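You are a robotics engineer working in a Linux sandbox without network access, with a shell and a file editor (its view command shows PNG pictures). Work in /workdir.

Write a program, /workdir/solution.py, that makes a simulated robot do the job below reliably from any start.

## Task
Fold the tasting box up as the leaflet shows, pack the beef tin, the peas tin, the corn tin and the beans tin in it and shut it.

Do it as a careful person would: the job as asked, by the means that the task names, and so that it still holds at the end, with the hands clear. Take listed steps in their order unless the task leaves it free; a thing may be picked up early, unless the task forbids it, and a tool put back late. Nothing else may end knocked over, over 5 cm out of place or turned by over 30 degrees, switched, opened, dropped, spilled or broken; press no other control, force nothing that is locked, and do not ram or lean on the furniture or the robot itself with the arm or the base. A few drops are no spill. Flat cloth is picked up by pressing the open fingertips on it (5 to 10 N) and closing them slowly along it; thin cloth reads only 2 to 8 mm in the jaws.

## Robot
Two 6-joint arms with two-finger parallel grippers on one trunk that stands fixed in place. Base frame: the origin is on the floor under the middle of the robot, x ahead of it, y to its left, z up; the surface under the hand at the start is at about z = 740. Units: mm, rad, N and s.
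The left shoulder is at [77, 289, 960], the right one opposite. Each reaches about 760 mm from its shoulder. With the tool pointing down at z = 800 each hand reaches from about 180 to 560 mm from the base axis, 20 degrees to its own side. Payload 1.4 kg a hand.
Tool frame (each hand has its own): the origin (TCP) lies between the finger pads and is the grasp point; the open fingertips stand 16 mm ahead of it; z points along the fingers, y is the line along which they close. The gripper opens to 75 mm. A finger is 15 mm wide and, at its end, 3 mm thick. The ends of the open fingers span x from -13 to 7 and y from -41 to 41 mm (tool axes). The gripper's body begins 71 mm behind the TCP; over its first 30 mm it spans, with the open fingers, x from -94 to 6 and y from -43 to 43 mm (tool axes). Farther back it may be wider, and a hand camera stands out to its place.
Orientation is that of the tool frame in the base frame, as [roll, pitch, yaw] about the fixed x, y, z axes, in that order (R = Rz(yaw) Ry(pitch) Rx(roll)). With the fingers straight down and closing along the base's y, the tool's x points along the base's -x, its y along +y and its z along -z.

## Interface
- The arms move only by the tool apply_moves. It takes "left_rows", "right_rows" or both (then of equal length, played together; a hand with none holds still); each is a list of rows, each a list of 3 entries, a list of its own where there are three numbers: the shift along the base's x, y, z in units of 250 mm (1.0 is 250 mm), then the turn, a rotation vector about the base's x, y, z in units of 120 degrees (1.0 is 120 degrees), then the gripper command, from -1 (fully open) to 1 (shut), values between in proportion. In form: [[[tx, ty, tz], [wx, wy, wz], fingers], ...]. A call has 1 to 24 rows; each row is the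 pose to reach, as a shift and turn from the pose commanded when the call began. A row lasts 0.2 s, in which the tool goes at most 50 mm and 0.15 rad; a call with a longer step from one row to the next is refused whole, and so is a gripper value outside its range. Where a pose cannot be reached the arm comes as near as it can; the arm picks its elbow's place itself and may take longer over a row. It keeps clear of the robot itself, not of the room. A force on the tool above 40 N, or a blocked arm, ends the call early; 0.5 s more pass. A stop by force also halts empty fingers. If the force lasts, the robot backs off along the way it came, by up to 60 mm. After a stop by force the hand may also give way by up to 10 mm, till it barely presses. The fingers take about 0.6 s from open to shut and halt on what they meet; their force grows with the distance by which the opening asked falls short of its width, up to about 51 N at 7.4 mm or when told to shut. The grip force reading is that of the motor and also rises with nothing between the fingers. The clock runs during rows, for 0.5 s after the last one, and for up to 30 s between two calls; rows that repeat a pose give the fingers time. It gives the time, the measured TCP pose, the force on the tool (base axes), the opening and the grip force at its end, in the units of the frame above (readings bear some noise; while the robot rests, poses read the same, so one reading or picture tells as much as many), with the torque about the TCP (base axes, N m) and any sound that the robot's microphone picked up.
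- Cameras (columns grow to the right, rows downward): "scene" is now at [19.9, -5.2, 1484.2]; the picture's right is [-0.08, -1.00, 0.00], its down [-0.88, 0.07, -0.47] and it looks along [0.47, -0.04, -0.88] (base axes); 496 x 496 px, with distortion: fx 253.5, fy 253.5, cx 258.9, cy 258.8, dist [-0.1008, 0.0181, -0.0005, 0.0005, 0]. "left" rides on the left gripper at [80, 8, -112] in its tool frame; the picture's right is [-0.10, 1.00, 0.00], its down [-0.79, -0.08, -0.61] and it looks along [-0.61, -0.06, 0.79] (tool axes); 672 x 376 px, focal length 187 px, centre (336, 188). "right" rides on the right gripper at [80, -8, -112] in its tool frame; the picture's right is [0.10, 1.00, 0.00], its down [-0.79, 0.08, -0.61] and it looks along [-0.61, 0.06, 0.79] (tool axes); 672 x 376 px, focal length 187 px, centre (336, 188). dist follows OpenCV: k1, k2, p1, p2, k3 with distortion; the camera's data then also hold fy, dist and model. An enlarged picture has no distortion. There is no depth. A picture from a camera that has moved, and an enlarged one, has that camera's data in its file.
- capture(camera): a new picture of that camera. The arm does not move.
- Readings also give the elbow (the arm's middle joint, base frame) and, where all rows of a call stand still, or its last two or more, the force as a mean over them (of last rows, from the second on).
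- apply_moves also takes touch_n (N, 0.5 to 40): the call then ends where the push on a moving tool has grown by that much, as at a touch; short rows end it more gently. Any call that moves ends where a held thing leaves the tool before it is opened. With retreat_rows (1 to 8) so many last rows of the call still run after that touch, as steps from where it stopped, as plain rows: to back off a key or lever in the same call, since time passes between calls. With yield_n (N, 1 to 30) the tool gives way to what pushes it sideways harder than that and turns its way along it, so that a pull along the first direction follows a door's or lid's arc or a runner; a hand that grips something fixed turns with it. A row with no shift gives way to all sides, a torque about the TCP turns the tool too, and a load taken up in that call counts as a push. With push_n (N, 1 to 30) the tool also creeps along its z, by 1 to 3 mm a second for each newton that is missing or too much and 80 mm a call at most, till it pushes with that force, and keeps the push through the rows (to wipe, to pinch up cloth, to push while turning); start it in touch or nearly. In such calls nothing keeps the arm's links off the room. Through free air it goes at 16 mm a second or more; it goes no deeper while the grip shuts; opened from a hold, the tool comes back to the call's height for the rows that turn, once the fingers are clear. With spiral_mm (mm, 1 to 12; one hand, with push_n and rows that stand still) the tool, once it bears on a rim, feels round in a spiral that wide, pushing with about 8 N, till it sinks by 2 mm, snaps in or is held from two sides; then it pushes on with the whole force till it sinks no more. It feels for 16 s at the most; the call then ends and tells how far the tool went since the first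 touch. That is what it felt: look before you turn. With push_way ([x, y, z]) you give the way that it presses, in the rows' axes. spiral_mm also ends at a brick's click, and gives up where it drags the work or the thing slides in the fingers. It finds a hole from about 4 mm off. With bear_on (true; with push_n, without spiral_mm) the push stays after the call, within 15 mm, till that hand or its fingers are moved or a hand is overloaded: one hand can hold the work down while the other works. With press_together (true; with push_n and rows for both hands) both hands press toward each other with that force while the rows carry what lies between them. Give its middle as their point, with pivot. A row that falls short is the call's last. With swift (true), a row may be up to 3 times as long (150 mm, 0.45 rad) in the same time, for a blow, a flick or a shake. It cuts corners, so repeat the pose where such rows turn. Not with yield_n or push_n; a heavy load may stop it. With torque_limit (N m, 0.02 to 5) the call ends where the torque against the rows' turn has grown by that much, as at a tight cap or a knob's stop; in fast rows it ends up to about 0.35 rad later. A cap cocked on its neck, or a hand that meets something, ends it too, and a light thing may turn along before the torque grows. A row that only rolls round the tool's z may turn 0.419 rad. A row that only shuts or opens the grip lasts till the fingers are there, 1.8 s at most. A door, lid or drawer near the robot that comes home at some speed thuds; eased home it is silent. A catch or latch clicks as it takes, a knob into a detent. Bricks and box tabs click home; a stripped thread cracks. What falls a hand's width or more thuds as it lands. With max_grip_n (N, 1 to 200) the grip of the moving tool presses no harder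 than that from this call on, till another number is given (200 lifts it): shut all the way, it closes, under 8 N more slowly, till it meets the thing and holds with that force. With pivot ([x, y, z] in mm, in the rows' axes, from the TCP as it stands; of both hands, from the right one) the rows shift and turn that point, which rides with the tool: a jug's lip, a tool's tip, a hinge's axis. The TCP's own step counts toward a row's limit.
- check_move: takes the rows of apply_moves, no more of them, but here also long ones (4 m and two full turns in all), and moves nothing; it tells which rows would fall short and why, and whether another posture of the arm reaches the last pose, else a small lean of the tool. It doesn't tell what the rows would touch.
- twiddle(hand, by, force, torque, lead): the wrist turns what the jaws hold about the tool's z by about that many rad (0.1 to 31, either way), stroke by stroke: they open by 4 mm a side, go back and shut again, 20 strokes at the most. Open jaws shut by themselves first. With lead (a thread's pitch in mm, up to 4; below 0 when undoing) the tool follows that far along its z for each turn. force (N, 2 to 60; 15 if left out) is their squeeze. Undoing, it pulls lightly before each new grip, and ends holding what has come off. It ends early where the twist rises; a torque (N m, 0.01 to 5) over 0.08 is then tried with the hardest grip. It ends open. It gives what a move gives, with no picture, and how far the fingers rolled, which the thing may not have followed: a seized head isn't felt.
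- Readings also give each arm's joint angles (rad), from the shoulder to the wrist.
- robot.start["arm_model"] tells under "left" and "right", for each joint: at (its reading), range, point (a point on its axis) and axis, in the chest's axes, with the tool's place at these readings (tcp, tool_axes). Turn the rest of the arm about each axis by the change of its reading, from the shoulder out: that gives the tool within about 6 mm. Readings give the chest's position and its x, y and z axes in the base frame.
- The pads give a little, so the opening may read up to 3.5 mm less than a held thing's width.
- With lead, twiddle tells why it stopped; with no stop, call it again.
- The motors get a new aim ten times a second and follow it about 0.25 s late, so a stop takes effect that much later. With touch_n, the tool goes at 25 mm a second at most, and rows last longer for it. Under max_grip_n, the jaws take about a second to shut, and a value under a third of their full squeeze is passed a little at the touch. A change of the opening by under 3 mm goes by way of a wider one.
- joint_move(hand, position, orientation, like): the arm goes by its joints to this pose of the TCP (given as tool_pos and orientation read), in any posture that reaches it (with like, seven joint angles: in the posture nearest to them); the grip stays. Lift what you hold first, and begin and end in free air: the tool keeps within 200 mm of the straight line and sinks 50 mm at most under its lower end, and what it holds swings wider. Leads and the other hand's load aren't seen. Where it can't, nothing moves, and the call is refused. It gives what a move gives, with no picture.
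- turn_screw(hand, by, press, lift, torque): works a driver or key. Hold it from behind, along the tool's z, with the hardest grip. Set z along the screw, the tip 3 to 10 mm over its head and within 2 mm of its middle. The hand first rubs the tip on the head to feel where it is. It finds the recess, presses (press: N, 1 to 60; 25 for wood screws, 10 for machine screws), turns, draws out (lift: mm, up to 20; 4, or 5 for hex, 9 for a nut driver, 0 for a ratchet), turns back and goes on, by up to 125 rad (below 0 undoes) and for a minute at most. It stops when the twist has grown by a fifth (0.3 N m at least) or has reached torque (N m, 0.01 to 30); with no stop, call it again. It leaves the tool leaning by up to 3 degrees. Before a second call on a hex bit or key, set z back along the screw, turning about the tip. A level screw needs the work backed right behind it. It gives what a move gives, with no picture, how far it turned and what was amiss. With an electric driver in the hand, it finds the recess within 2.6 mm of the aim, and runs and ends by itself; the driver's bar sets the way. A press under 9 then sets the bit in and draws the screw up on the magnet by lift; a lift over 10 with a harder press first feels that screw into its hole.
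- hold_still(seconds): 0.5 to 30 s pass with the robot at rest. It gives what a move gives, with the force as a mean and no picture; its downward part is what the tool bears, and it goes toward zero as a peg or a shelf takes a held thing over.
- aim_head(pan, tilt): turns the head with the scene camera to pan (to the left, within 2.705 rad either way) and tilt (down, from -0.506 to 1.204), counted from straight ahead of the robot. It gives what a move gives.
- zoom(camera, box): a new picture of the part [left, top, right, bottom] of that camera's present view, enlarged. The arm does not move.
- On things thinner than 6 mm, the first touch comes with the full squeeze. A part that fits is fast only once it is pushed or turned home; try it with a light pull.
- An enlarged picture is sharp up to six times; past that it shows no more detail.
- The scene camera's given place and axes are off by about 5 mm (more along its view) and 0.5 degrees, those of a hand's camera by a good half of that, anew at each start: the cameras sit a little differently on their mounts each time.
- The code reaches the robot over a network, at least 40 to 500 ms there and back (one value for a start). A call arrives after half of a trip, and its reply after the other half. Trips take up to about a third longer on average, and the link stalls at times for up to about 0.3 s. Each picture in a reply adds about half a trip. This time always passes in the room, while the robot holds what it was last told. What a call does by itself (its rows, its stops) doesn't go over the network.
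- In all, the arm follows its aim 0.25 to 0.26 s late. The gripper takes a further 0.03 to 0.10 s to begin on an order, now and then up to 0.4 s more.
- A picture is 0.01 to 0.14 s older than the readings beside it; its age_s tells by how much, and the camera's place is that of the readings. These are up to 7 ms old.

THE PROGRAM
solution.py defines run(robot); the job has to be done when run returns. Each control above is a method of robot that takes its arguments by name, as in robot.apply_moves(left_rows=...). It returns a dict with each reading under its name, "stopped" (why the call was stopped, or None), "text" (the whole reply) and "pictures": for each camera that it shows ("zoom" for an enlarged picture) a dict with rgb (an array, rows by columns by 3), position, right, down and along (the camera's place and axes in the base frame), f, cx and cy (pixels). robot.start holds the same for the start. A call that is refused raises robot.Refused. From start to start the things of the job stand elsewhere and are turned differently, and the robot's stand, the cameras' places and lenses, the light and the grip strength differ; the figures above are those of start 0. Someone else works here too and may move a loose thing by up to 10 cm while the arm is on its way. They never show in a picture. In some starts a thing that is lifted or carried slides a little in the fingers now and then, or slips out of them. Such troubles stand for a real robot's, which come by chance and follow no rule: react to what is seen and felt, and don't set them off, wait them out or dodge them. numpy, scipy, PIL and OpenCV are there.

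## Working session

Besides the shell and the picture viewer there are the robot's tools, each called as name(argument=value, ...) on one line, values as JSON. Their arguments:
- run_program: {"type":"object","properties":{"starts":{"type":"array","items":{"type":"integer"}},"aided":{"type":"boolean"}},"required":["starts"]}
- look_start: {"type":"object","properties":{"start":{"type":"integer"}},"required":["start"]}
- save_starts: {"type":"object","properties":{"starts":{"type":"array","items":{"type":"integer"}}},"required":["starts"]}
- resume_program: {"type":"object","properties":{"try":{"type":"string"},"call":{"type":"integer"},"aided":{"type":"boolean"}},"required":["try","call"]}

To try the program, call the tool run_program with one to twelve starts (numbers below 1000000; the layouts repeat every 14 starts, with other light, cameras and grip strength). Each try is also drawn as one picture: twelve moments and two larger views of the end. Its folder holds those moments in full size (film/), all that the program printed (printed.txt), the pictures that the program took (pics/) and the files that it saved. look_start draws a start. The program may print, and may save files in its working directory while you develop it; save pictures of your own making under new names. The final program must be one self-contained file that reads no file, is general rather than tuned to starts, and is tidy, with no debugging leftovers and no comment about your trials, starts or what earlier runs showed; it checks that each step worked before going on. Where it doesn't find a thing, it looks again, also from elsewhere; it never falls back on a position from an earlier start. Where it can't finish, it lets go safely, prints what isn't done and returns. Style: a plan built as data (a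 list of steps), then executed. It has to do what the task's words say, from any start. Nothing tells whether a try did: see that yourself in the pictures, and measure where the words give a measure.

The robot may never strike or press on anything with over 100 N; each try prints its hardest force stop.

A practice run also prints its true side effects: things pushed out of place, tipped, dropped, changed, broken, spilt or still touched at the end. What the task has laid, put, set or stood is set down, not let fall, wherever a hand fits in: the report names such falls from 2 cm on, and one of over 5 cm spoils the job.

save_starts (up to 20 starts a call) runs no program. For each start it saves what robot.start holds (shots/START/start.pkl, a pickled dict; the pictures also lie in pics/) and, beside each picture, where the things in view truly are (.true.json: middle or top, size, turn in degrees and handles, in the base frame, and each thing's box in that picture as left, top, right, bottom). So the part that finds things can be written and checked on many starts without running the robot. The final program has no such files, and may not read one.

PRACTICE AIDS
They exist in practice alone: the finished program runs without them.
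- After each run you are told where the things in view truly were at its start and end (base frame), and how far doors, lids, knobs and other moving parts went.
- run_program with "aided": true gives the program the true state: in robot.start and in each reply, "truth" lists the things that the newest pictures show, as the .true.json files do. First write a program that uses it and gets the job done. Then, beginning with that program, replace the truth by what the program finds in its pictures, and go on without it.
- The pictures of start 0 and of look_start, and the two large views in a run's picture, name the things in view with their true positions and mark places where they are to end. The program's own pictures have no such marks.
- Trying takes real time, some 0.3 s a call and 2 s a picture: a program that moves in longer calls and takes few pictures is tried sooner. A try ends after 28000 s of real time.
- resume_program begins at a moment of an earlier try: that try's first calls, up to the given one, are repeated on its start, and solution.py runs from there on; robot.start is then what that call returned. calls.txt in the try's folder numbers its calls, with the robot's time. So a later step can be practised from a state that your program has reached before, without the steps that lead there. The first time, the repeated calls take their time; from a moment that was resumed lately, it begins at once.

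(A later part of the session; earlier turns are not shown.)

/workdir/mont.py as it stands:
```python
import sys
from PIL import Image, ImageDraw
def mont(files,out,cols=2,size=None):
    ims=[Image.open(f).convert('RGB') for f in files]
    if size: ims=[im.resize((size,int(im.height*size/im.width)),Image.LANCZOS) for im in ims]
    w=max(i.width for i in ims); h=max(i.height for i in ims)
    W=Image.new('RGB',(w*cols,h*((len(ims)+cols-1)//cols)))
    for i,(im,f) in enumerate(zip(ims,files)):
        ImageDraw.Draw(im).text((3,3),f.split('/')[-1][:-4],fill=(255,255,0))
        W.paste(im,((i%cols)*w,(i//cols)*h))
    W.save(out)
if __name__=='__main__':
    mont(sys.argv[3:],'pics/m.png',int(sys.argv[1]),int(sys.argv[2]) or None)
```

View /workdir/pics/m.png

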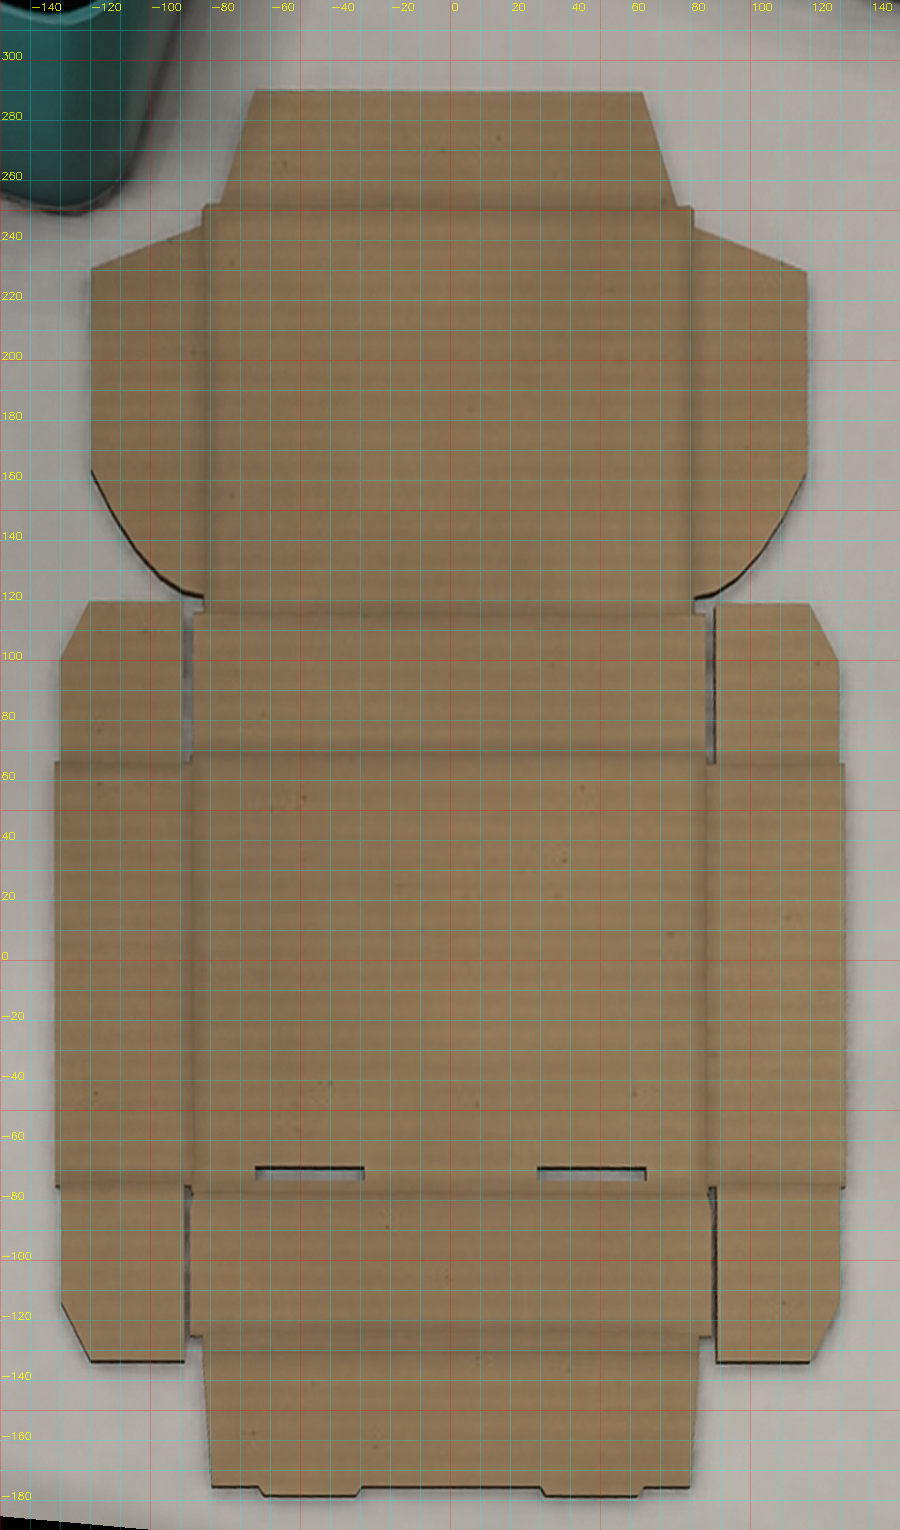

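View /workdir/pics/m2.png

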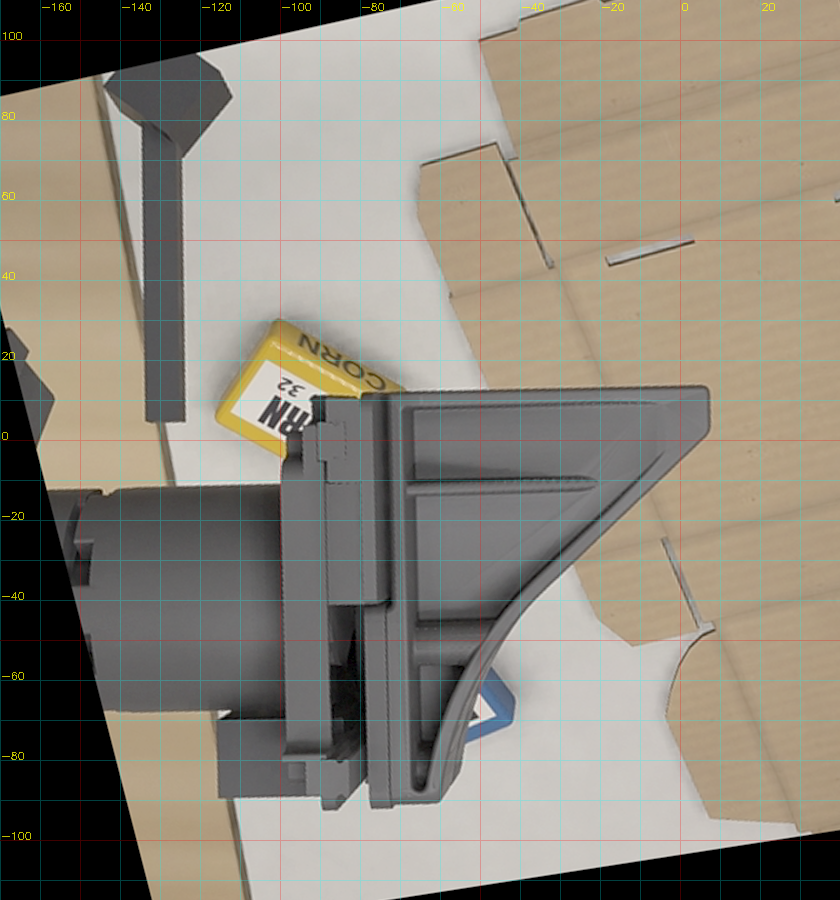

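```bash
cd /workdir
cat > lib.py <<'EOF'
import numpy as np, cv2, time, pickle
from PIL import Image
from scipy.spatial.transform import Rotation as Ro
np.set_printoptions(precision=1, suppress=True, linewidth=200)
LOG=open("log.txt","w")
def log(*a): print(*a,file=LOG,flush=True)
HANDS=("left","right")
def unit(v): v=np.array(v,float); return v/np.linalg.norm(v)
def frame(z,x):
    z=unit(z); x=np.array(x,float); x=unit(x-z*(x@z)); return np.array([x,np.cross(z,x),z]).T
def rot(axis,deg): return Ro.from_rotvec(unit(axis)*np.radians(deg)).as_matrix()
def rv(R): return Ro.from_matrix(R).as_rotvec()
def proj(p,X):
    d=np.asarray(X,float)-p['position']; z=d@p['along']; x=(d@p['right'])/z; y=(d@p['down'])/z
    if 'dist' in p:
        k1,k2,p1,p2,k3=p['dist']; r=x*x+y*y; s=1+k1*r+k2*r*r+k3*r**3
        x,y=x*s+2*p1*x*y+p2*(r+2*x*x), y*s+p1*(r+2*y*y)+2*p2*x*y
    return np.stack([p['cx']+p['f']*x, p['cy']+p.get('fy',p['f'])*y],-1)
class Bot:
    def __init__(s,robot):
        s.robot=robot; s.r=robot.start; s.scene=robot.start["pictures"].get("scene")
        s.cmd={h:s.pose(h) for h in HANDS}
        s.grip={h:1-2*min(75,s.r[h+"_opening"])/75 for h in HANDS}
        s.truth={}; s.note(s.r); s.n=0
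        s.O=np.zeros(3); s.B=np.eye(3)
    def note(s,r):
        if "time" in r and "left_tool_pos" in r: s.r=r
        for t in r.get("truth",[]) or []: s.truth[t["name"].replace("tasting box ","")]=t
        s.seen=[t["name"].replace("tasting box ","") for t in r.get("truth",[]) or []]
        return r
    def boxframe(s):
        b=s.truth["tasting box"]; s.O=np.array([b["centre"][0],b["centre"][1],740.]); s.B=rot([0,0,1],b["yaw"])
    def W(s,u,v,w): return s.O+s.B@np.array([u,v,w],float)
    def F(s,z,x): return s.B@frame(z,x)
    def loc(s,p): return s.B.T@(p-s.O)
    def pose(s,h): return np.array(s.r[h+"_tool_pos"],float), Ro.from_euler('xyz',s.r[h+"_orientation"]).as_matrix()
    def angles(s):
        ab=lambda n:''.join(w[0] for w in n.split()).upper() if n not in("lid",) else "LID"
        b=s.truth.get("tasting box")
        return " ".join("%s=%.0f"%(ab(n),t["now"]) for n,t in sorted(s.truth.items()) if "now" in t and n in s.seen and abs(t["now"])>0.6)+(" box %s y%.0f t%s"%(s.loc(np.array(b["centre"])),b["yaw"],b["tilt"]) if b else "")
    def show(s,tag,hands=HANDS):
        o="[%d] %s:"%(s.n,tag)
        for h in hands:
            p,R=s.pose(h); o+=" %s p%s e%s F%s"%(h[0],s.loc(p),s.B.T@(p-s.cmd[h][0]),s.B.T@np.array(s.r[h+"_force"]))
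        log(o,"|",s.angles(),("STOP "+str(s.r["stopped"])[:90]) if s.r.get("stopped") else "", s.r.get("sound","") )
    def call(s,name,**kw):
        s.n+=1
        return s.note(getattr(s.robot,name)(**kw))
    def go(s,left=None,right=None,step=40,turn=0.13,rest=0,**kw):
        """each of left/right: list of (p,R,grip) way points (None keeps)"""
        way={h:(w if isinstance(w,list) else [w]) for h,w in (("left",left),("right",right)) if w is not None}
        n=max(len(w) for w in way.values()); cur={h:(*s.cmd[h],s.grip[h]) for h in way}; rows={h:[] for h in way}
        for i in range(n):
            nxt={}
            for h,w in way.items():
                t=list(w[min(i,len(w)-1)])+[None]*2
                nxt[h]=tuple(cur[h][k] if t[k] is None else t[k] for k in range(3))
            m=max(max(np.linalg.norm(nxt[h][0]-cur[h][0])/step,np.linalg.norm(rv(nxt[h][1]@cur[h][1].T))/turn) for h in way)
            m=max(1,int(np.ceil(m-1e-6)))
            for h in way:
                (p0,R0,g0),(p1,R1,g1)=cur[h],nxt[h]; w=rv(R1@R0.T)
                for k in range(1,m+1): rows[h].append((p0+(p1-p0)*k/m,Ro.from_rotvec(w*k/m).as_matrix()@R0,g0+(g1-g0)*k/m))
            cur=nxt
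        for h in way: rows[h]+=[rows[h][-1]]*rest
        N=len(next(iter(rows.values())))
        for a in range(0,N,24):
            args={h+"_rows":[[((p-s.cmd[h][0])/250).tolist(),(rv(R@s.cmd[h][1].T)/np.radians(120)).tolist(),float(np.clip(g,-1,1))] for p,R,g in rows[h][a:a+24]] for h in way}
            r=s.call("apply_moves",**args,**kw)
            for h in way:
                p,R,g=rows[h][a:a+24][-1]; s.cmd[h]=(p,R); s.grip[h]=g
            if r["stopped"]:
                for h in way: s.cmd[h]=s.pose(h)
                return r
        return r
    def jm(s,h,p,R,**kw):
        r=s.call("joint_move",hand=h,position=list(map(float,p)),orientation=Ro.from_matrix(R).as_euler('xyz').tolist(),**kw); s.cmd[h]=(np.array(p,float),R); return r
    def snap(s,name,at=None,half=70,cam="scene"):
        if cam=="scene":
            if s.scene is None: s.scene=s.call("capture",camera="scene")["pictures"]["scene"]
            u,v=proj(s.scene,s.O if at is None else at); r=s.call("zoom",camera="scene",box=[int(u-half),int(v-half),int(u+half),int(v+half)]); p=r["pictures"]["zoom"]
        else: p=s.call("capture",camera=cam)["pictures"][cam]
        Image.fromarray(p["rgb"]).save("s%03d_%s.png"%(s.n,name)); return p
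EOF
cat > mk.sh <<'EOF'
#!/bin/bash
cd /workdir; cat lib.py "$@" > solution.py; python3 -m py_compile solution.py
EOF
chmod +x mk.sh
cat > last.sh <<'EOF'
#!/bin/bash
# last.sh [cols size] : log of the newest run + montage of its snaps
cd /workdir; d=$(ls -d runs/* | sort -V | tail -1); echo $d; cat $d/log.txt 2>/dev/null
ls $d/s[0-9]*.png >/dev/null 2>&1 && python3 mont.py ${1:-3} ${2:-0} $d/s[0-9]*.png
exit 0
EOF
chmod +x last.sh
cat > e1.py <<'EOF'
def run(robot):
    b=Bot(robot); b.boxframe(); W=b.W
    RL=b.F([0,0,-1],[0,-1,0]); RR=b.F([-0.5,0,-1],[0,-1,0])
    b.go(left=(W(-30,0,80),RL,1),right=(W(160,0,80),RR,1)); b.show("above")
    b.jm("left",W(-30,0,60),RL); b.show("jm")
    b.snap("above")
    b.go(left=(W(-30,0,35),)); b.show("35",["left"])
    for z in (25,20,17,14,11,8,5,2,-1,-4):
        b.go(left=(W(-30,0,z),)); b.show("z%d"%z,["left"])
    b.go(right=(W(155,0,35),)); b.show("r35",["right"])
    r=b.go(right=(W(155,0,-5),),touch_n=3); b.show("touch",["right"]); log(r["text"][:300])
    b.snap("touch",W(100,0,0),42)
    p=b.cmd["right"][0]
    for du in (5,10,15,20,25,30):
        b.go(right=(p+b.B@[-du,0,-2],)); b.show("du%d"%du,["right"])
    b.snap("push",W(100,0,0),42)
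    for du,dz in ((30,3),(31,8),(33,14),(38,20),(45,25),(55,28),(65,28),(75,28)):
        b.go(right=(p+b.B@[-du,0,dz],)); b.show("du%d dz%d"%(du,dz),["right"])
    b.snap("lift",W(100,0,0),42)
    b.go(right=(p+b.B@[0,0,60],)); b.show("off",["right"])
    b.call("hold_still",seconds=5); b.show("5s",["right"])
    b.snap("off",W(100,0,0),42)
EOF
./mk.sh e1.py
```

```text
(no output)
```

run_program(starts=[10], aided=true)

```text
start 10: the program ran to its end; ended at 33 s after 36 calls; force stops 0; side effects: tasting box is still touched; picture: runs/005_start10/film.png
truly, at the start (base frame, mm): tasting box middle [403.0, 40.0, 741.0], turned -86.0 degrees; beef tin middle [214.0, 257.0, 750.0], turned 88.0 degrees; tasting box inside top [405.0, 40.0, 743.0], turned -86.0 degrees; peas tin middle [488.0, 292.0, 750.0], turned 14.0 degrees; corn tin middle [229.0, -272.0, 750.0], turned -59.0 degrees; beans tin middle [345.0, -193.0, 750.0], turned -159.0 degrees; tasting box right front ear middle [311.0, -77.0, 741.0], turned to -0.0 degrees (shut 90.0, open 0.0); tasting box right side middle [410.0, -70.0, 741.0], turned to 0.0 degrees (shut 90.0, open 0.0); tasting box left front ear middle [296.0, 143.0, 741.0], turned to -0.0 degrees (shut 90.0, open 0.0); tasting box right back ear middle [507.0, -63.0, 741.0], turned to 0.0 degrees (shut 90.0, open 0.0); tasting box left side middle [396.0, 150.0, 741.0], turned to 0.0 degrees (shut 90.0, open 0.0); tasting box front wall middle [306.0, 33.0, 741.0], turned to -0.0 degrees (shut 90.0, open 0.0); tasting box wall top middle [279.0, 31.0, 741.0], turned to -0.0 degrees (shut 90.0, open 0.0); tasting box inner wall middle [252.0, 30.0, 741.0], turned to 0.0 degrees (shut 90.0, open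 0.0); tasting box back wall middle [501.0, 46.0, 741.0], turned to -0.0 degrees (shut 90.0, open 0.0); tasting box left back ear middle [493.0, 156.0, 741.0], turned to 0.0 degrees (shut 90.0, open 0.0)
truly, at the end (base frame, mm): tasting box middle [402.0, 42.0, 741.0], turned -86.0 degrees; beef tin middle [214.0, 257.0, 750.0], turned 88.0 degrees; tasting box inside top [404.0, 42.0, 743.0], turned -86.0 degrees; peas tin middle [488.0, 292.0, 750.0], turned 14.0 degrees; corn tin middle [229.0, -272.0, 750.0], turned -59.0 degrees; beans tin middle [345.0, -193.0, 750.0], turned -159.0 degrees; tasting box left side middle [395.0, 152.0, 742.0], turned to 0.1 degrees (shut 90.0, open 0.0); tasting box right side middle [409.0, -68.0, 741.0], turned to 0.0 degrees (shut 90.0, open 0.0); tasting box back wall middle [500.0, 48.0, 741.0], turned to 0.0 degrees (shut 90.0, open 0.0); tasting box front wall middle [305.0, 36.0, 741.0], turned to 0.0 degrees (shut 90.0, open 0.0); tasting box left back ear middle [492.0, 158.0, 742.0], turned to 0.1 degrees (shut 90.0, open 0.0); tasting box right back ear middle [506.0, -61.0, 742.0], turned to 0.1 degrees (shut 90.0, open 0.0); tasting box left front ear middle [295.0, 146.0, 742.0], turned to 0.0 degrees (shut 90.0, open 0.0); tasting box wall top middle [278.0, 34.0, 742.0], turned to -0.0 degrees (shut 90.0, open 0.0); tasting box right front ear middle [309.0, -74.0, 742.0], turned to 0.0 degrees (shut 90.0, open 0.0); tasting box inner wall middle [251.0, 33.0, 742.0], turned to -0.0 degrees (shut 90.0, open 0.0)
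truly, parts that move: tasting box right front ear turns from 90 (shut) to 0 (open) degrees: -0 at the start, -0 to -0 on the way, 0 at the end; tasting box right side turns from 90 (shut) to 0 (open) degrees: 0 at the start, 0 to 0 on the way, 0 at the end; tasting box left front ear turns from 90 (shut) to 0 (open) degrees: -0 at the start, -0 to -0 on the way, 0 at the end; tasting box right back ear turns from 90 (shut) to 0 (open) degrees: 0 at the start, 0 to 0.1 on the way, 0.1 at the end; tasting box left side turns from 90 (shut) to 0 (open) degrees: 0 at the start, 0 to 0.1 on the way, 0.1 at the end; tasting box front wall turns from 90 (shut) to 0 (open) degrees: -0 at the start, -0 to -0 on the way, 0 at the end; tasting box wall top turns from 90 (shut) to 0 (open) degrees: -0 at the start, -0 to -0 on the way, -0 at the end; tasting box inner wall turns from 90 (shut) to 0 (open) degrees: 0 at the start, 0 to 0 on the way, -0 at the end
```

```bash
cd /workdir; ./last.sh
```

```text
runs/005_start10
[1] above: l p[-31.6   0.1  80.5] e[-1.6  0.1  0.5] F[-2.7 -2.7  0.5] r p[163.5  -3.2  80.2] e[ 3.5 -3.2  0.2] F[ 0.4 -2.8  1.5] |  box [0. 0. 1.] y-86 t0  
[2] jm: l p[-32.6  -1.3  63.2] e[-2.6 -1.3  3.2] F[-0.4 -0.9  1.6] r p[160.7   0.4  80.8] e[0.7 0.4 0.8] F[ 0.8 -0.9  1.2] |  box [0. 0. 1.] y-86 t0  
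[4] 35: l p[-33.1  -1.4  38.5] e[-3.1 -1.4  3.5] F[ 0.1 -0.3  0.8] |  box [0. 0. 1.] y-86 t0  
[5] z25: l p[-32.2   0.1  28. ] e[-2.2  0.1  3. ] F[-0.1 -0.3  1.7] |  box [0. 0. 1.] y-86 t0  
[6] z20: l p[-31.9   0.3  22.2] e[-1.9  0.3  2.2] F[-2.1 -2.   1.3] |  box [0. 0. 1.] y-86 t0  
[7] z17: l p[-31.6   0.8  20.2] e[-1.6  0.8  3.2] F[-0.2  0.5  1. ] |  box [0. 0. 1.] y-86 t0  
[8] z14: l p[-31.8   0.6  18.9] e[-1.8  0.6  4.9] F[-1.8 -1.8  7.1] |  box [0. 0. 1.] y-86 t0  
[9] z11: l p[-31.8   0.5  18.4] e[-1.8  0.5  7.4] F[ 0.2  0.4 10.8] |  box [0. 0. 1.] y-86 t0  
[10] z8: l p[-31.6  -0.3  17.5] e[-1.6 -0.3  9.5] F[-2.6 -0.8 15.6] |  box [0. 0. 1.] y-86 t0  
[11] z5: l p[-31.4  -0.7  17. ] e[-1.4 -0.7 12. ] F[-1.5  0.1 19.9] |  box [0. 0. 1.] y-86 t0  
[12] z2: l p[-31.6  -0.7  16.4] e[-1.6 -0.7 14.4] F[ 0.   0.5 24.9] |  box [0. 0. 1.] y-86 t0  
[13] z-1: l p[-32.8  -2.5  14.8] e[-2.8 -2.5 15.8] F[-0.7  4.  28. ] |  box [0. 0. 1.] y-86 t0  
[14] z-4: l p[-33.6  -3.1  13.3] e[-3.6 -3.1 17.3] F[ 0.3  2.9 29.3] |  box [0. 0. 1.] y-86 t0  
[15] r35: r p[155.6  -2.1  35.4] e[ 0.6 -2.1  0.4] F[ 0.4 -0.3  0.5] |  box [0. 0. 1.] y-86 t0  
[16] touch: r p[155.   -0.2  17.8] e[0. 0. 0.] F[ 1.8 -1.   2.1] |  box [0. 0. 1.] y-86 t0 STOP stopped in row 1 (right hand): the force on the tool changed by as much as was asked; the  
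time: 14.3
left_tool_pos: [400.6, 71.5, 758.8]
left_orientation: [-3.14, -0.012, -3.081]
left_force: [4.0, -2.5, 10.8]
left_torque: [0.09, -0.02, -0.02]
left_opening: 0.0
left_gripper_force: 41.8
left_joint angles: [0.527, 0.909, 0.0, 1.415, 0.826, 1.562, 0.588]
left_elbow: [254.0, 185.5, 1123.8]
ri
[18] du5: r p[149.9   0.2  17.5] e[-0.1  0.5  1.7] F[1.4 0.4 2.4] |  box [0. 0. 1.] y-86 t0  
[19] du10: r p[148.5  -0.4  17.2] e[ 3.6 -0.2  1.4] F[5.9 2.9 6.9] |  box [0. 0. 1.] y-86 t0  
[20] du15: r p[147.6  -0.5  17. ] e[ 7.7 -0.3  1.2] F[ 7.7  0.4 10.1] |  box [0. 0. 1.] y-86 t0  
[21] du20: r p[146.6  -0.9  16.9] e[11.6 -0.7  1.1] F[10.9  1.6 12.1] |  box [0. 0. 1.] y-86 t0  
[22] du25: r p[146.   -1.   16.8] e[16.  -0.8  1. ] F[13.  -0.1 13.3] |  box [0. 0. 1.] y-86 t0  
[23] du30: r p[144.9  -1.5  16.4] e[20.  -1.3  0.6] F[13.9  0.2 15.3] |  box [0. 0. 1.] y-86 t0  
[25] du30 dz3: r p[137.   -1.6  18. ] e[12.1 -1.4 -2.8] F[4.1 0.  1.7] |  box [-1.1 -0.9  1. ] y-86 t0  
[26] du31 dz8: r p[136.   -1.7  19. ] e[12.1 -1.5 -6.8] F[ 5.6  0.7 -1.1] |  box [-2.1 -0.9  1. ] y-86 t0  
[27] du33 dz14: r p[125.6  -1.5  27.9] e[ 3.6 -1.3 -3.9] F[ 0.6  1.  -1.8] |  box [-2.1 -0.9  1. ] y-86 t0  
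[28] du38 dz20: r p[120.2   1.1  34.1] e[ 3.2  1.3 -3.7] F[ 0.5  0.8 -2. ] |  box [-2.1 -0.9  1. ] y-86 t0  
[29] du45 dz25: r p[112.1   0.3  39.6] e[ 2.1  0.5 -3.2] F[-0.6  0.5 -1.9] |  box [-2.1 -0.9  1. ] y-86 t0  
[30] du55 dz28: r p[102.    1.5  44.4] e[ 2.   1.7 -1.4] F[-0.7 -0.3 -0.2] |  box [-2.1 -0.9  1. ] y-86 t0  
[31] du65 dz28: r p[91.5  1.5 47.7] e[1.6 1.7 1.9] F[ 0.3 -3.8  1.1] |  box [-2.1 -0.9  1. ] y-86 t0  
[32] du75 dz28: r p[81.3  0.8 48.3] e[1.3 1.  2.5] F[ 1.1 -4.8  1.4] |  box [-2.1 -0.9  1. ] y-86 t0  
[34] off: r p[153.9   4.9  75.2] e[-1.   5.1 -2.6] F[-0.2  1.8 -1.7] |  box [-2.1 -0.9  1. ] y-86 t0  
[35] 5s: r p[155.1   2.6  75.9] e[ 0.1  2.8 -1.9] F[-1.1  3.2 -1.1] |  box [-2.1 -0.9  1. ] y-86 t0  
```

View /workdir/pics/m.png

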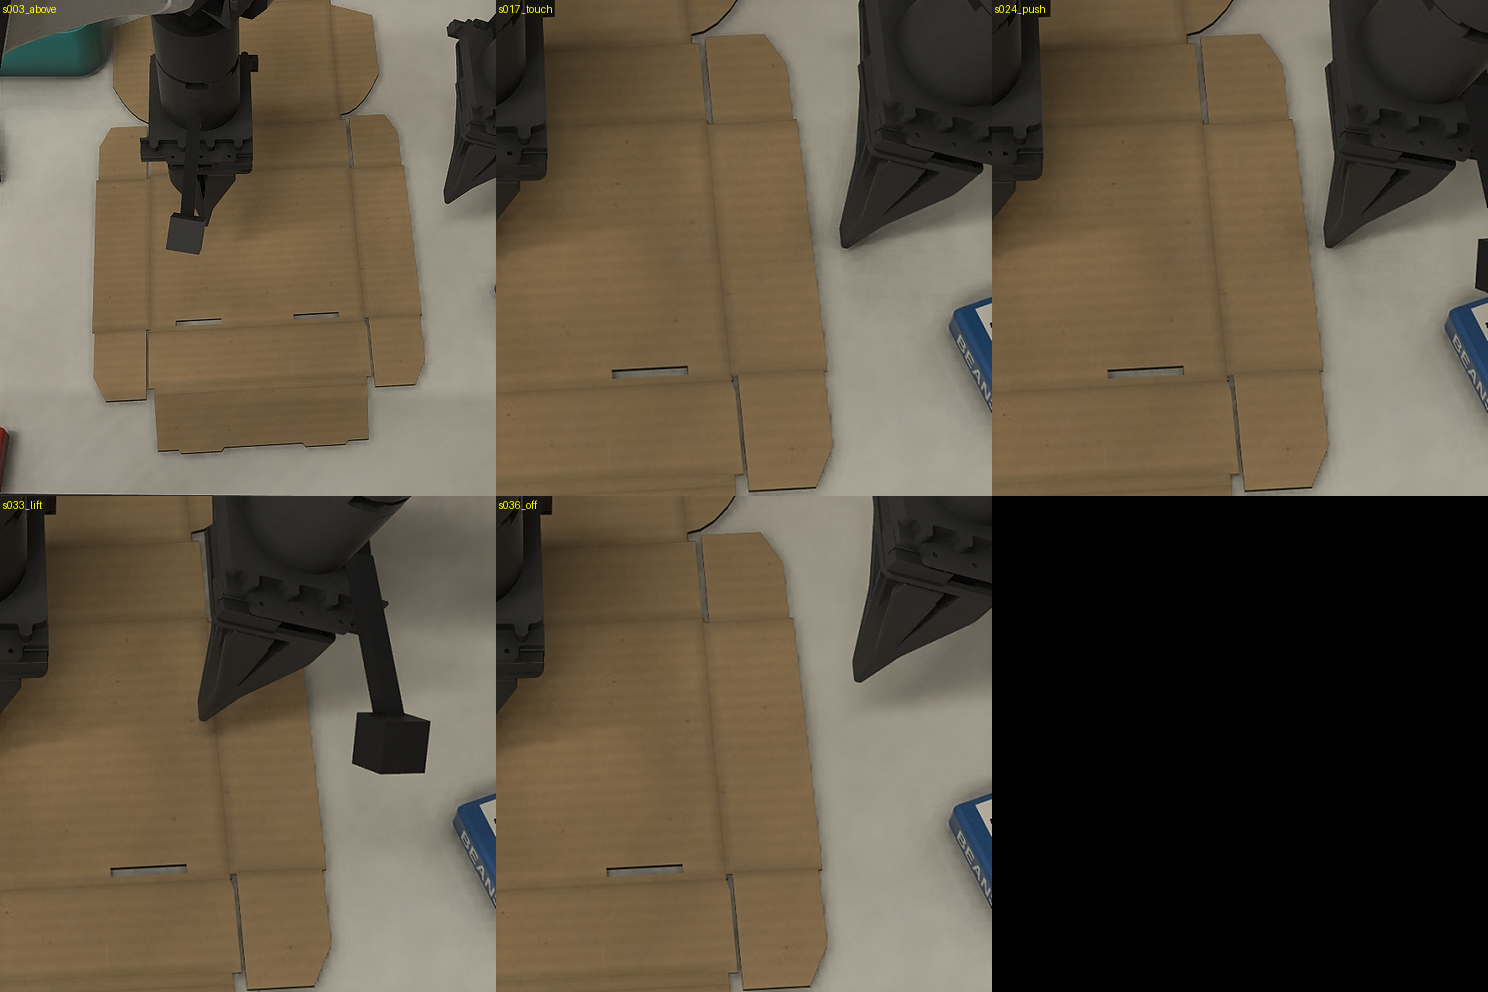

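```bash
cd /workdir; cat > e1.py <<'EOF'
def run(robot):
    b=Bot(robot); b.boxframe(); W=b.W
    RL=b.F([0.2,0,-1],[0,-1,0]); RR=b.F([-0.2,0,-1],[0,-1,0])
    # outer pad tip of the right hand in the tool frame
    off=RR@np.array([0,-37.5,16]); T=lambda u,v,w: W(u,v,w)-off
    b.go(left=(W(-50,0,80),RL,1),right=(T(146,0,60),RR,-1)); b.show("above")
    b.go(left=(W(-50,0,35),),right=(T(146,0,15),)); b.show("35")
    r=b.go(right=(T(146,0,-15),),touch_n=2); b.show("touch"); log(r["stopped"])
    b.go(left=(W(-50,0,8),)); b.show("press")
    b.snap("touch",W(100,0,0),42)
    p=b.cmd["right"][0]; log("tip",b.loc(p+off))
    for du in (10,20,30):
        r=b.go(right=(b.cmd["right"][0]+b.B@[-10,0,0],),step=4,push_n=1,push_way=[0,0,-1]); b.show("du%d"%du)
    log(r["text"][-400:])
    b.snap("push",W(100,0,0),42)
    p=b.cmd["right"][0]
    for du,dz in ((0,4),(0,8),(1,14),(4,22),(9,30),(18,36),(28,38),(38,38)):
        b.go(right=(p+b.B@[-du,0,dz],),step=5); b.show("du%d dz%d"%(du,dz))
    b.snap("lift",W(100,0,0),42)
    b.go(right=(p+b.B@[0,0,70],)); b.show("off",["right"])
    b.call("hold_still",seconds=5); b.show("5s",["right"])
    b.snap("off",W(100,0,0),42)
EOF
./mk.sh e1.py
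```

```text
(no output)
```

run_program(starts=[10], aided=true)

```text
start 10: the program ran to its end; ended at 24 s after 21 calls; force stops 0; side effects: tasting box is still touched; picture: runs/006_start10/film.png
truly, at the start (base frame, mm): tasting box middle [403.0, 40.0, 741.0], turned -86.0 degrees; beef tin middle [214.0, 257.0, 750.0], turned 88.0 degrees; tasting box inside top [405.0, 40.0, 743.0], turned -86.0 degrees; peas tin middle [488.0, 292.0, 750.0], turned 14.0 degrees; corn tin middle [229.0, -272.0, 750.0], turned -59.0 degrees; beans tin middle [345.0, -193.0, 750.0], turned -159.0 degrees; tasting box right front ear middle [311.0, -77.0, 741.0], turned to -0.0 degrees (shut 90.0, open 0.0); tasting box right side middle [410.0, -70.0, 741.0], turned to 0.0 degrees (shut 90.0, open 0.0); tasting box left front ear middle [296.0, 143.0, 741.0], turned to -0.0 degrees (shut 90.0, open 0.0); tasting box right back ear middle [507.0, -63.0, 741.0], turned to 0.0 degrees (shut 90.0, open 0.0); tasting box left side middle [396.0, 150.0, 741.0], turned to 0.0 degrees (shut 90.0, open 0.0); tasting box front wall middle [306.0, 33.0, 741.0], turned to -0.0 degrees (shut 90.0, open 0.0); tasting box wall top middle [279.0, 31.0, 741.0], turned to -0.0 degrees (shut 90.0, open 0.0); tasting box inner wall middle [252.0, 30.0, 741.0], turned to 0.0 degrees (shut 90.0, open 0.0); tasting box back wall middle [501.0, 46.0, 741.0], turned to -0.0 degrees (shut 90.0, open 0.0); tasting box left back ear middle [493.0, 156.0, 741.0], turned to 0.0 degrees (shut 90.0, open 0.0)
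truly, at the end (base frame, mm): tasting box middle [403.0, 40.0, 741.0], turned -86.0 degrees; beef tin middle [214.0, 257.0, 750.0], turned 88.0 degrees; tasting box inside top [405.0, 40.0, 743.0], turned -86.0 degrees; peas tin middle [488.0, 292.0, 750.0], turned 14.0 degrees; corn tin middle [229.0, -272.0, 750.0], turned -59.0 degrees; beans tin middle [345.0, -193.0, 750.0], turned -159.0 degrees; tasting box left side middle [396.0, 150.0, 742.0], turned to 0.1 degrees (shut 90.0, open 0.0); tasting box right side middle [410.0, -70.0, 742.0], turned to 0.4 degrees (shut 90.0, open 0.0); tasting box front wall middle [306.0, 33.0, 742.0], turned to 0.0 degrees (shut 90.0, open 0.0); tasting box left front ear middle [296.0, 143.0, 742.0], turned to 0.0 degrees (shut 90.0, open 0.0); tasting box left back ear middle [493.0, 156.0, 742.0], turned to 0.0 degrees (shut 90.0, open 0.0); tasting box back wall middle [501.0, 46.0, 741.0], turned to 0.0 degrees (shut 90.0, open 0.0); tasting box right back ear middle [507.0, -63.0, 742.0], turned to 0.0 degrees (shut 90.0, open 0.0); tasting box wall top middle [279.0, 31.0, 742.0], turned to -0.0 degrees (shut 90.0, open 0.0); tasting box right front ear middle [311.0, -77.0, 742.0], turned to -0.0 degrees (shut 90.0, open 0.0); tasting box inner wall middle [252.0, 30.0, 742.0], turned to -0.0 degrees (shut 90.0, open 0.0)
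truly, parts that move: tasting box right front ear turns from 90 (shut) to 0 (open) degrees: -0 at the start, -0 to -0 on the way, -0 at the end; tasting box right side turns from 90 (shut) to 0 (open) degrees: 0 at the start, 0 to 7.3 on the way, 0.4 at the end; tasting box left front ear turns from 90 (shut) to 0 (open) degrees: -0 at the start, -0 to -0 on the way, 0 at the end; tasting box right back ear turns from 90 (shut) to 0 (open) degrees: 0 at the start, 0 to 0 on the way, 0 at the end; tasting box left side turns from 90 (shut) to 0 (open) degrees: 0 at the start, 0 to 0.1 on the way, 0.1 at the end; tasting box front wall turns from 90 (shut) to 0 (open) degrees: -0 at the start, -0 to -0 on the way, 0 at the end; tasting box wall top turns from 90 (shut) to 0 (open) degrees: -0 at the start, -0 to -0 on the way, -0 at the end; tasting box inner wall turns from 90 (shut) to 0 (open) degrees: 0 at the start, 0 to 0 on the way, -0 at the end
```

```bash
cd /workdir; ./last.sh 4 400
```

```text
runs/006_start10
[1] above: l p[-51.6  -0.4  79.8] e[-1.6 -0.4 -0.2] F[-1.5 -2.6  1.2] r p[115.2  -0.8  84. ] e[ 2.9 -0.8  1. ] F[ 2.  -3.8  1.4] |  box [0. 0. 1.] y-86 t0  
[2] 35: l p[-52.7  -3.7  37.9] e[-2.7 -3.7  2.9] F[ 0.7 -1.1  1.3] r p[115.   -1.5  40.9] e[ 2.6 -1.5  2.9] F[ 0.1 -0.5  0.2] |  box [0. 0. 1.] y-86 t0  
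[3] touch: l p[-51.   -0.8  37.8] e[-1.  -0.8  2.8] F[ 0.2 -0.6 -0.1] r p[114.7   0.   23.3] e[0. 0. 0.] F[-1.1  3.7  3.9] |  box [0. 0. 1.] y-86 t0 STOP stopped in row 1 (right hand): the force on the tool changed by as much as was asked; the  
stopped in row 1 (right hand): the force on the tool changed by as much as was asked; the commanded pose now lies on the row's line, as far along as the tool got
[4] press: l p[-52.8  -4.8  19.2] e[-2.8 -4.8 11.2] F[-1.5 -0.6 10.5] r p[114.2  -0.1  23.5] e[-0.5 -0.1  0.2] F[-1.1  4.3  3.2] |  box [0. 0. 1.] y-86 t0  
tip [148.3   0.    0.3]
[6] du10: l p[-52.4  -5.3  19. ] e[-2.4 -5.3 11. ] F[-1.2  0.8 12.5] r p[104.8   1.3  23.3] e[0.2 1.3 0. ] F[ 2.4 -4.4  1.7] |  box [0. 0. 1.] y-86 t0  
[7] du20: l p[-52.4  -5.3  19. ] e[-2.4 -5.3 11. ] F[-1.1 -0.1 12.9] r p[100.4   0.3  22.2] e[ 5.7  0.3 -1.1] F[ 4.1 -2.6  3.6] |  box [0. 0. 1.] y-86 t0  
[8] du30: l p[-52.4  -5.3  19. ] e[-2.4 -5.3 11. ] F[-1.6  0.6 12.2] r p[95.1 -0.7 21.5] e[10.4 -0.7 -1.8] F[ 6.7 -4.   1.4] |  box [0. 0. 1.] y-86 t0  
.0, 1.4]
right_torque: [-0.05, -0.03, 0.06]
right_opening: 75.2
right_gripper_force: 0.2
right_joint angles: [0.517, 0.909, 0.0, 1.407, 0.761, 1.436, 0.429]
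right_elbow: [256.9, -187.0, 1121.9]
right joints allow a turn about the tool's z of: [1.571, -2.618]
chest position: [-0.1, 0.2, 960.0]
chest axes: [[1.0, 0.0, 0.0002], [0.0, 1.0, 0.0001], [-0.0002, -0.0001, 1.0]]
head pan, tilt: [0.01, 1.14]
[10] du0 dz4: l p[-52.4  -5.4  19. ] e[-2.4 -5.4 11. ] F[-2.1 -0.5 12.9] r p[94.9 -0.2 22.6] e[10.2 -0.2 -4.7] F[ 5.6 -2.8 -0.5] |  box [0. 0. 1.] y-86 t0  
[11] du0 dz8: l p[-52.4  -5.4  19. ] e[-2.4 -5.4 11. ] F[-1.5  0.1 13.2] r p[94.9 -0.  23.8] e[10.3 -0.  -7.5] F[ 3.7  0.4 -3.5] | RS=1 box [0. 0. 1.] y-86 t0  
[12] du1 dz14: l p[-52.4  -5.4  19. ] e[-2.4 -5.4 11. ] F[-1.2 -0.4 13. ] r p[94.5 -0.1 29.1] e[10.8 -0.1 -8.2] F[ 3.5  3.7 -4. ] | RS=7 box [0. 0. 1.] y-86 t0  
[13] du4 dz22: l p[-52.3  -5.4  19. ] e[-2.3 -5.4 11. ] F[-2.  0. 14.] r p[80.7  0.6 40.1] e[ 0.1  0.6 -5.2] F[ 1.1  0.1 -2.1] |  box [0. 0. 1.] y-86 t0  
[14] du9 dz30: l p[-52.3  -5.4  19. ] e[-2.3 -5.4 11. ] F[-0.9  1.  13.1] r p[75.3  0.5 47.8] e[-0.4  0.5 -5.5] F[-0.1  0.9 -2.7] |  box [0. 0. 1.] y-86 t0  
[15] du18 dz36: l p[-52.3  -5.4  19. ] e[-2.3 -5.4 11. ] F[-0.9  1.5 13. ] r p[65.3  1.9 56.7] e[-1.4  1.9 -2.6] F[ 0.6 -0.5 -1.2] |  box [0. 0. 1.] y-86 t0  
[16] du28 dz38: l p[-52.3  -5.4  19. ] e[-2.3 -5.4 11. ] F[-1.4 -0.3 13.9] r p[55.4  2.1 61.2] e[-1.3  2.1 -0.1] F[ 2.4 -5.6  1.2] |  box [0. 0. 1.] y-86 t0  
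[17] du38 dz38: l p[-52.3  -5.4  19. ] e[-2.3 -5.4 11. ] F[-2.3  0.3 13.4] r p[43.9  1.7 60.4] e[-2.8  1.7 -0.9] F[ 2.4 -5.3 -1. ] |  box [0. 0. 1.] y-86 t0  
[19] off: r p[82.2  2.2 87.8] e[-2.5  2.2 -5.5] F[-2.1  3.7 -1.3] |  box [0. 0. 1.] y-86 t0  
[20] 5s: r p[83.2  1.3 88. ] e[-1.5  1.3 -5.3] F[-1.8  2.9 -0.1] |  box [0. 0. 1.] y-86 t0  
```

View /workdir/pics/m.png

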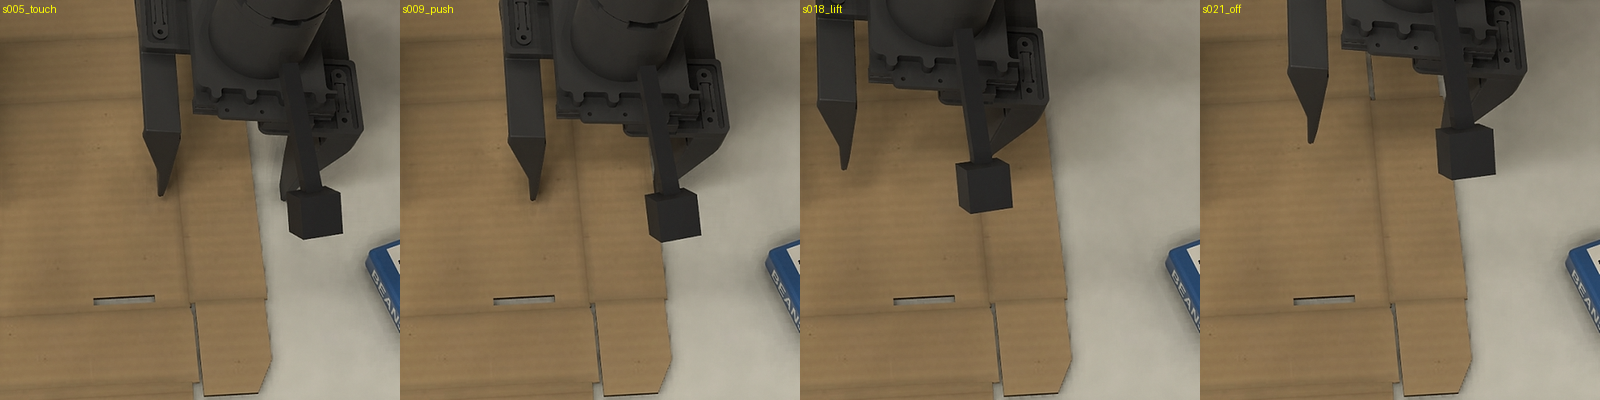

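```bash
cd /workdir; cat > e1.py <<'EOF'
def run(robot):
    b=Bot(robot); b.boxframe(); W=b.W
    RL=b.F([0.5,0,-1],[0,-1,0]); RR=b.F([-0.2,0,-1],[0,-1,0])
    pad=np.array([0,-37.5,16]); T=lambda u,v,w,R=RR: W(u,v,w)-R@pad
    b.go(left=(W(-50,0,80),RL,1),right=(T(146,0,60),RR,-1))
    b.go(left=(W(-50,0,35),),right=(T(146,0,15),))
    r=b.go(right=(T(146,0,-15),),touch_n=2); b.show("touch")
    b.go(left=(W(-50,0,0),)); b.show("press")
    r=b.go(right=(b.cmd["right"][0]+b.B@[-38,0,0],),step=4,push_n=1,push_way=[0,0,-1]); b.show("push")
    log(r["text"][:100])
    for a in (10,20,30,45,60,75,90):
        t=np.radians(a); R=b.F([-np.sin(np.radians(11+a*0.4)),0,-np.cos(np.radians(11+a*0.4))],[0,-1,0]); rad=47-(22 if a<40 else 12)
        b.go(right=(T(83+rad*np.cos(t)-4*np.sin(t),0,(rad+12)*np.sin(t)+3,R),R),step=5,turn=0.05); b.show("a%d"%a,["right"])
    b.snap("lift",W(100,0,0),42)
    p=b.cmd["right"][0]
    b.go(right=(p+b.B@[10,0,50],)); b.show("off",["right"])
    for i in range(3):
        b.call("hold_still",seconds=5); b.show("5s",["right"])
    b.snap("off",W(100,0,0),42)
EOF
./mk.sh e1.py
```

```text
(no output)
```

run_program(starts=[10], aided=true)

```text
start 10: the program ran to its end; ended at 35 s after 18 calls; force stops 0; side effects: tasting box is still touched; picture: runs/007_start10/film.png
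truly, at the start (base frame, mm): tasting box middle [403.0, 40.0, 741.0], turned -86.0 degrees; beef tin middle [214.0, 257.0, 750.0], turned 88.0 degrees; tasting box inside top [405.0, 40.0, 743.0], turned -86.0 degrees; peas tin middle [488.0, 292.0, 750.0], turned 14.0 degrees; corn tin middle [229.0, -272.0, 750.0], turned -59.0 degrees; beans tin middle [345.0, -193.0, 750.0], turned -159.0 degrees; tasting box right front ear middle [311.0, -77.0, 741.0], turned to -0.0 degrees (shut 90.0, open 0.0); tasting box right side middle [410.0, -70.0, 741.0], turned to 0.0 degrees (shut 90.0, open 0.0); tasting box left front ear middle [296.0, 143.0, 741.0], turned to -0.0 degrees (shut 90.0, open 0.0); tasting box right back ear middle [507.0, -63.0, 741.0], turned to 0.0 degrees (shut 90.0, open 0.0); tasting box left side middle [396.0, 150.0, 741.0], turned to 0.0 degrees (shut 90.0, open 0.0); tasting box front wall middle [306.0, 33.0, 741.0], turned to -0.0 degrees (shut 90.0, open 0.0); tasting box wall top middle [279.0, 31.0, 741.0], turned to -0.0 degrees (shut 90.0, open 0.0); tasting box inner wall middle [252.0, 30.0, 741.0], turned to 0.0 degrees (shut 90.0, open 0.0); tasting box back wall middle [501.0, 46.0, 741.0], turned to -0.0 degrees (shut 90.0, open 0.0); tasting box left back ear middle [493.0, 156.0, 741.0], turned to 0.0 degrees (shut 90.0, open 0.0)
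truly, at the end (base frame, mm): tasting box middle [403.0, 37.0, 741.0], turned -86.0 degrees; beef tin middle [214.0, 257.0, 750.0], turned 88.0 degrees; tasting box inside top [405.0, 37.0, 743.0], turned -86.0 degrees; peas tin middle [488.0, 292.0, 750.0], turned 14.0 degrees; corn tin middle [229.0, -272.0, 750.0], turned -59.0 degrees; beans tin middle [345.0, -193.0, 750.0], turned -159.0 degrees; tasting box left side middle [396.0, 147.0, 742.0], turned to 0.1 degrees (shut 90.0, open 0.0); tasting box front wall middle [305.0, 31.0, 742.0], turned to 0.0 degrees (shut 90.0, open 0.0); tasting box left front ear middle [296.0, 140.0, 742.0], turned to 0.0 degrees (shut 90.0, open 0.0); tasting box left back ear middle [493.0, 153.0, 742.0], turned to 0.1 degrees (shut 90.0, open 0.0); tasting box back wall middle [500.0, 43.0, 741.0], turned to 0.1 degrees (shut 90.0, open 0.0); tasting box right side middle [410.0, -73.0, 742.0], turned to 0.0 degrees (shut 90.0, open 0.0); tasting box wall top middle [278.0, 29.0, 742.0], turned to -0.0 degrees (shut 90.0, open 0.0); tasting box inner wall middle [252.0, 27.0, 742.0], turned to -0.0 degrees (shut 90.0, open 0.0); tasting box right back ear middle [507.0, -66.0, 742.0], turned to 0.1 degrees (shut 90.0, open 0.0); tasting box right front ear middle [310.0, -79.0, 742.0], turned to -0.0 degrees (shut 90.0, open 0.0)
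truly, parts that move: tasting box right front ear turns from 90 (shut) to 0 (open) degrees: -0 at the start, -0 to -0 on the way, -0 at the end; tasting box right side turns from 90 (shut) to 0 (open) degrees: 0 at the start, 0 to 9.9 on the way, 0 at the end; tasting box left front ear turns from 90 (shut) to 0 (open) degrees: -0 at the start, -0 to -0 on the way, 0 at the end; tasting box right back ear turns from 90 (shut) to 0 (open) degrees: 0 at the start, 0 to 0.1 on the way, 0.1 at the end; tasting box left side turns from 90 (shut) to 0 (open) degrees: 0 at the start, 0 to 0.1 on the way, 0.1 at the end; tasting box front wall turns from 90 (shut) to 0 (open) degrees: -0 at the start, -0 to -0 on the way, 0 at the end; tasting box wall top turns from 90 (shut) to 0 (open) degrees: -0 at the start, -0 to -0 on the way, -0 at the end; tasting box inner wall turns from 90 (shut) to 0 (open) degrees: 0 at the start, 0 to 0 on the way, -0 at the end
```

```bash
cd /workdir; ./last.sh 4 400
```

```text
runs/007_start10
[3] touch: l p[-51.5  -0.9  36. ] e[-1.5 -0.9  1. ] F[ 0.3 -0.5 -0.1] r p[114.9  -0.2  23.3] e[0. 0. 0.] F[ 1.  -2.2  2.5] |  box [0. 0. 1.] y-86 t0 STOP stopped in row 1 (right hand): the force on the tool changed by as much as was asked; the  
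[4] press: l p[-51.9  -5.2  17.7] e[-1.9 -5.2 17.7] F[-11.6   0.5  26.6] r p[114.6  -0.2  23.5] e[-0.3  0.   0.2] F[ 0.6 -1.4  0.7] |  box [0. 0. 1.] y-86 t0  
[5] push: l p[-51.5  -5.4  17.6] e[-1.5 -5.4 17.6] F[-10.6  -0.4  26.6] r p[94.4 -0.8 20.3] e[17.5 -0.6 -3. ] F[ 9.4 -3.8  2.8] |  box [ 1.  -0.1  1. ] y-86 t0  
time: 8.1
left_tool_pos: [394.0, 91.0, 757.6]
left_orientation: [-2.653, -0.037, -3.075]
left_force:
[6] a10: r p[94.8  0.1 24.4] e[ 20.    0.1 -10.2] F[ 3.3  6.5 -2.3] | RS=2 box [ 1.  -0.1  1. ] y-86 t0  
[7] a20: r p[96.1  0.6 30.3] e[ 21.2   0.6 -12.7] F[ 4.   5.9 -3. ] | RS=6 box [ 1.  -0.1  1. ] y-86 t0  
[8] a30: r p[96.8  0.6 36. ] e[ 22.4   0.6 -14.9] F[ 5.7  1.4 -3.7] | RS=10 box [ 1.  -0.1  1. ] y-86 t0  
[9] a45: r p[79.3 -0.1 62.5] e[-0.6 -0.1 -5.9] F[-0.9  3.5 -2.1] |  box [ 1.  -0.1  1. ] y-86 t0  
[10] a60: r p[75.5 -0.4 73.3] e[-0.  -0.4 -5. ] F[-1.4  3.  -1.2] |  box [ 1.  -0.1  1. ] y-86 t0  
[11] a75: r p[70.9 -0.5 79.6] e[ 0.5 -0.5 -5.5] F[-0.9  4.4 -2.4] |  box [ 1.  -0.1  1. ] y-86 t0  
[12] a90: r p[65.3 -0.7 83.7] e[ 0.2 -0.7 -4.6] F[-0.3  2.3 -1.3] |  box [ 1.  -0.1  1. ] y-86 t0  
[14] off: r p[ 71.2   4.6 131.8] e[-3.9  4.6 -6.5] F[-1.3  0.5 -2. ] |  box [ 1.  -0.1  1. ] y-86 t0  
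[15] 5s: r p[ 72.3   1.8 132. ] e[-2.8  1.8 -6.3] F[-1.   0.7 -2.5] |  box [ 2.  -0.1  1. ] y-86 t0  
[16] 5s: r p[ 72.3   2.  132.5] e[-2.8  2.  -5.8] F[ 0.1  1.1 -0.1] |  box [ 2.  -0.1  1. ] y-86 t0  
[17] 5s: r p[ 72.    2.  132.8] e[-3.1  2.  -5.5] F[-0.1  1.3 -0.5] |  box [ 3.  -0.2  1. ] y-86 t0  
```

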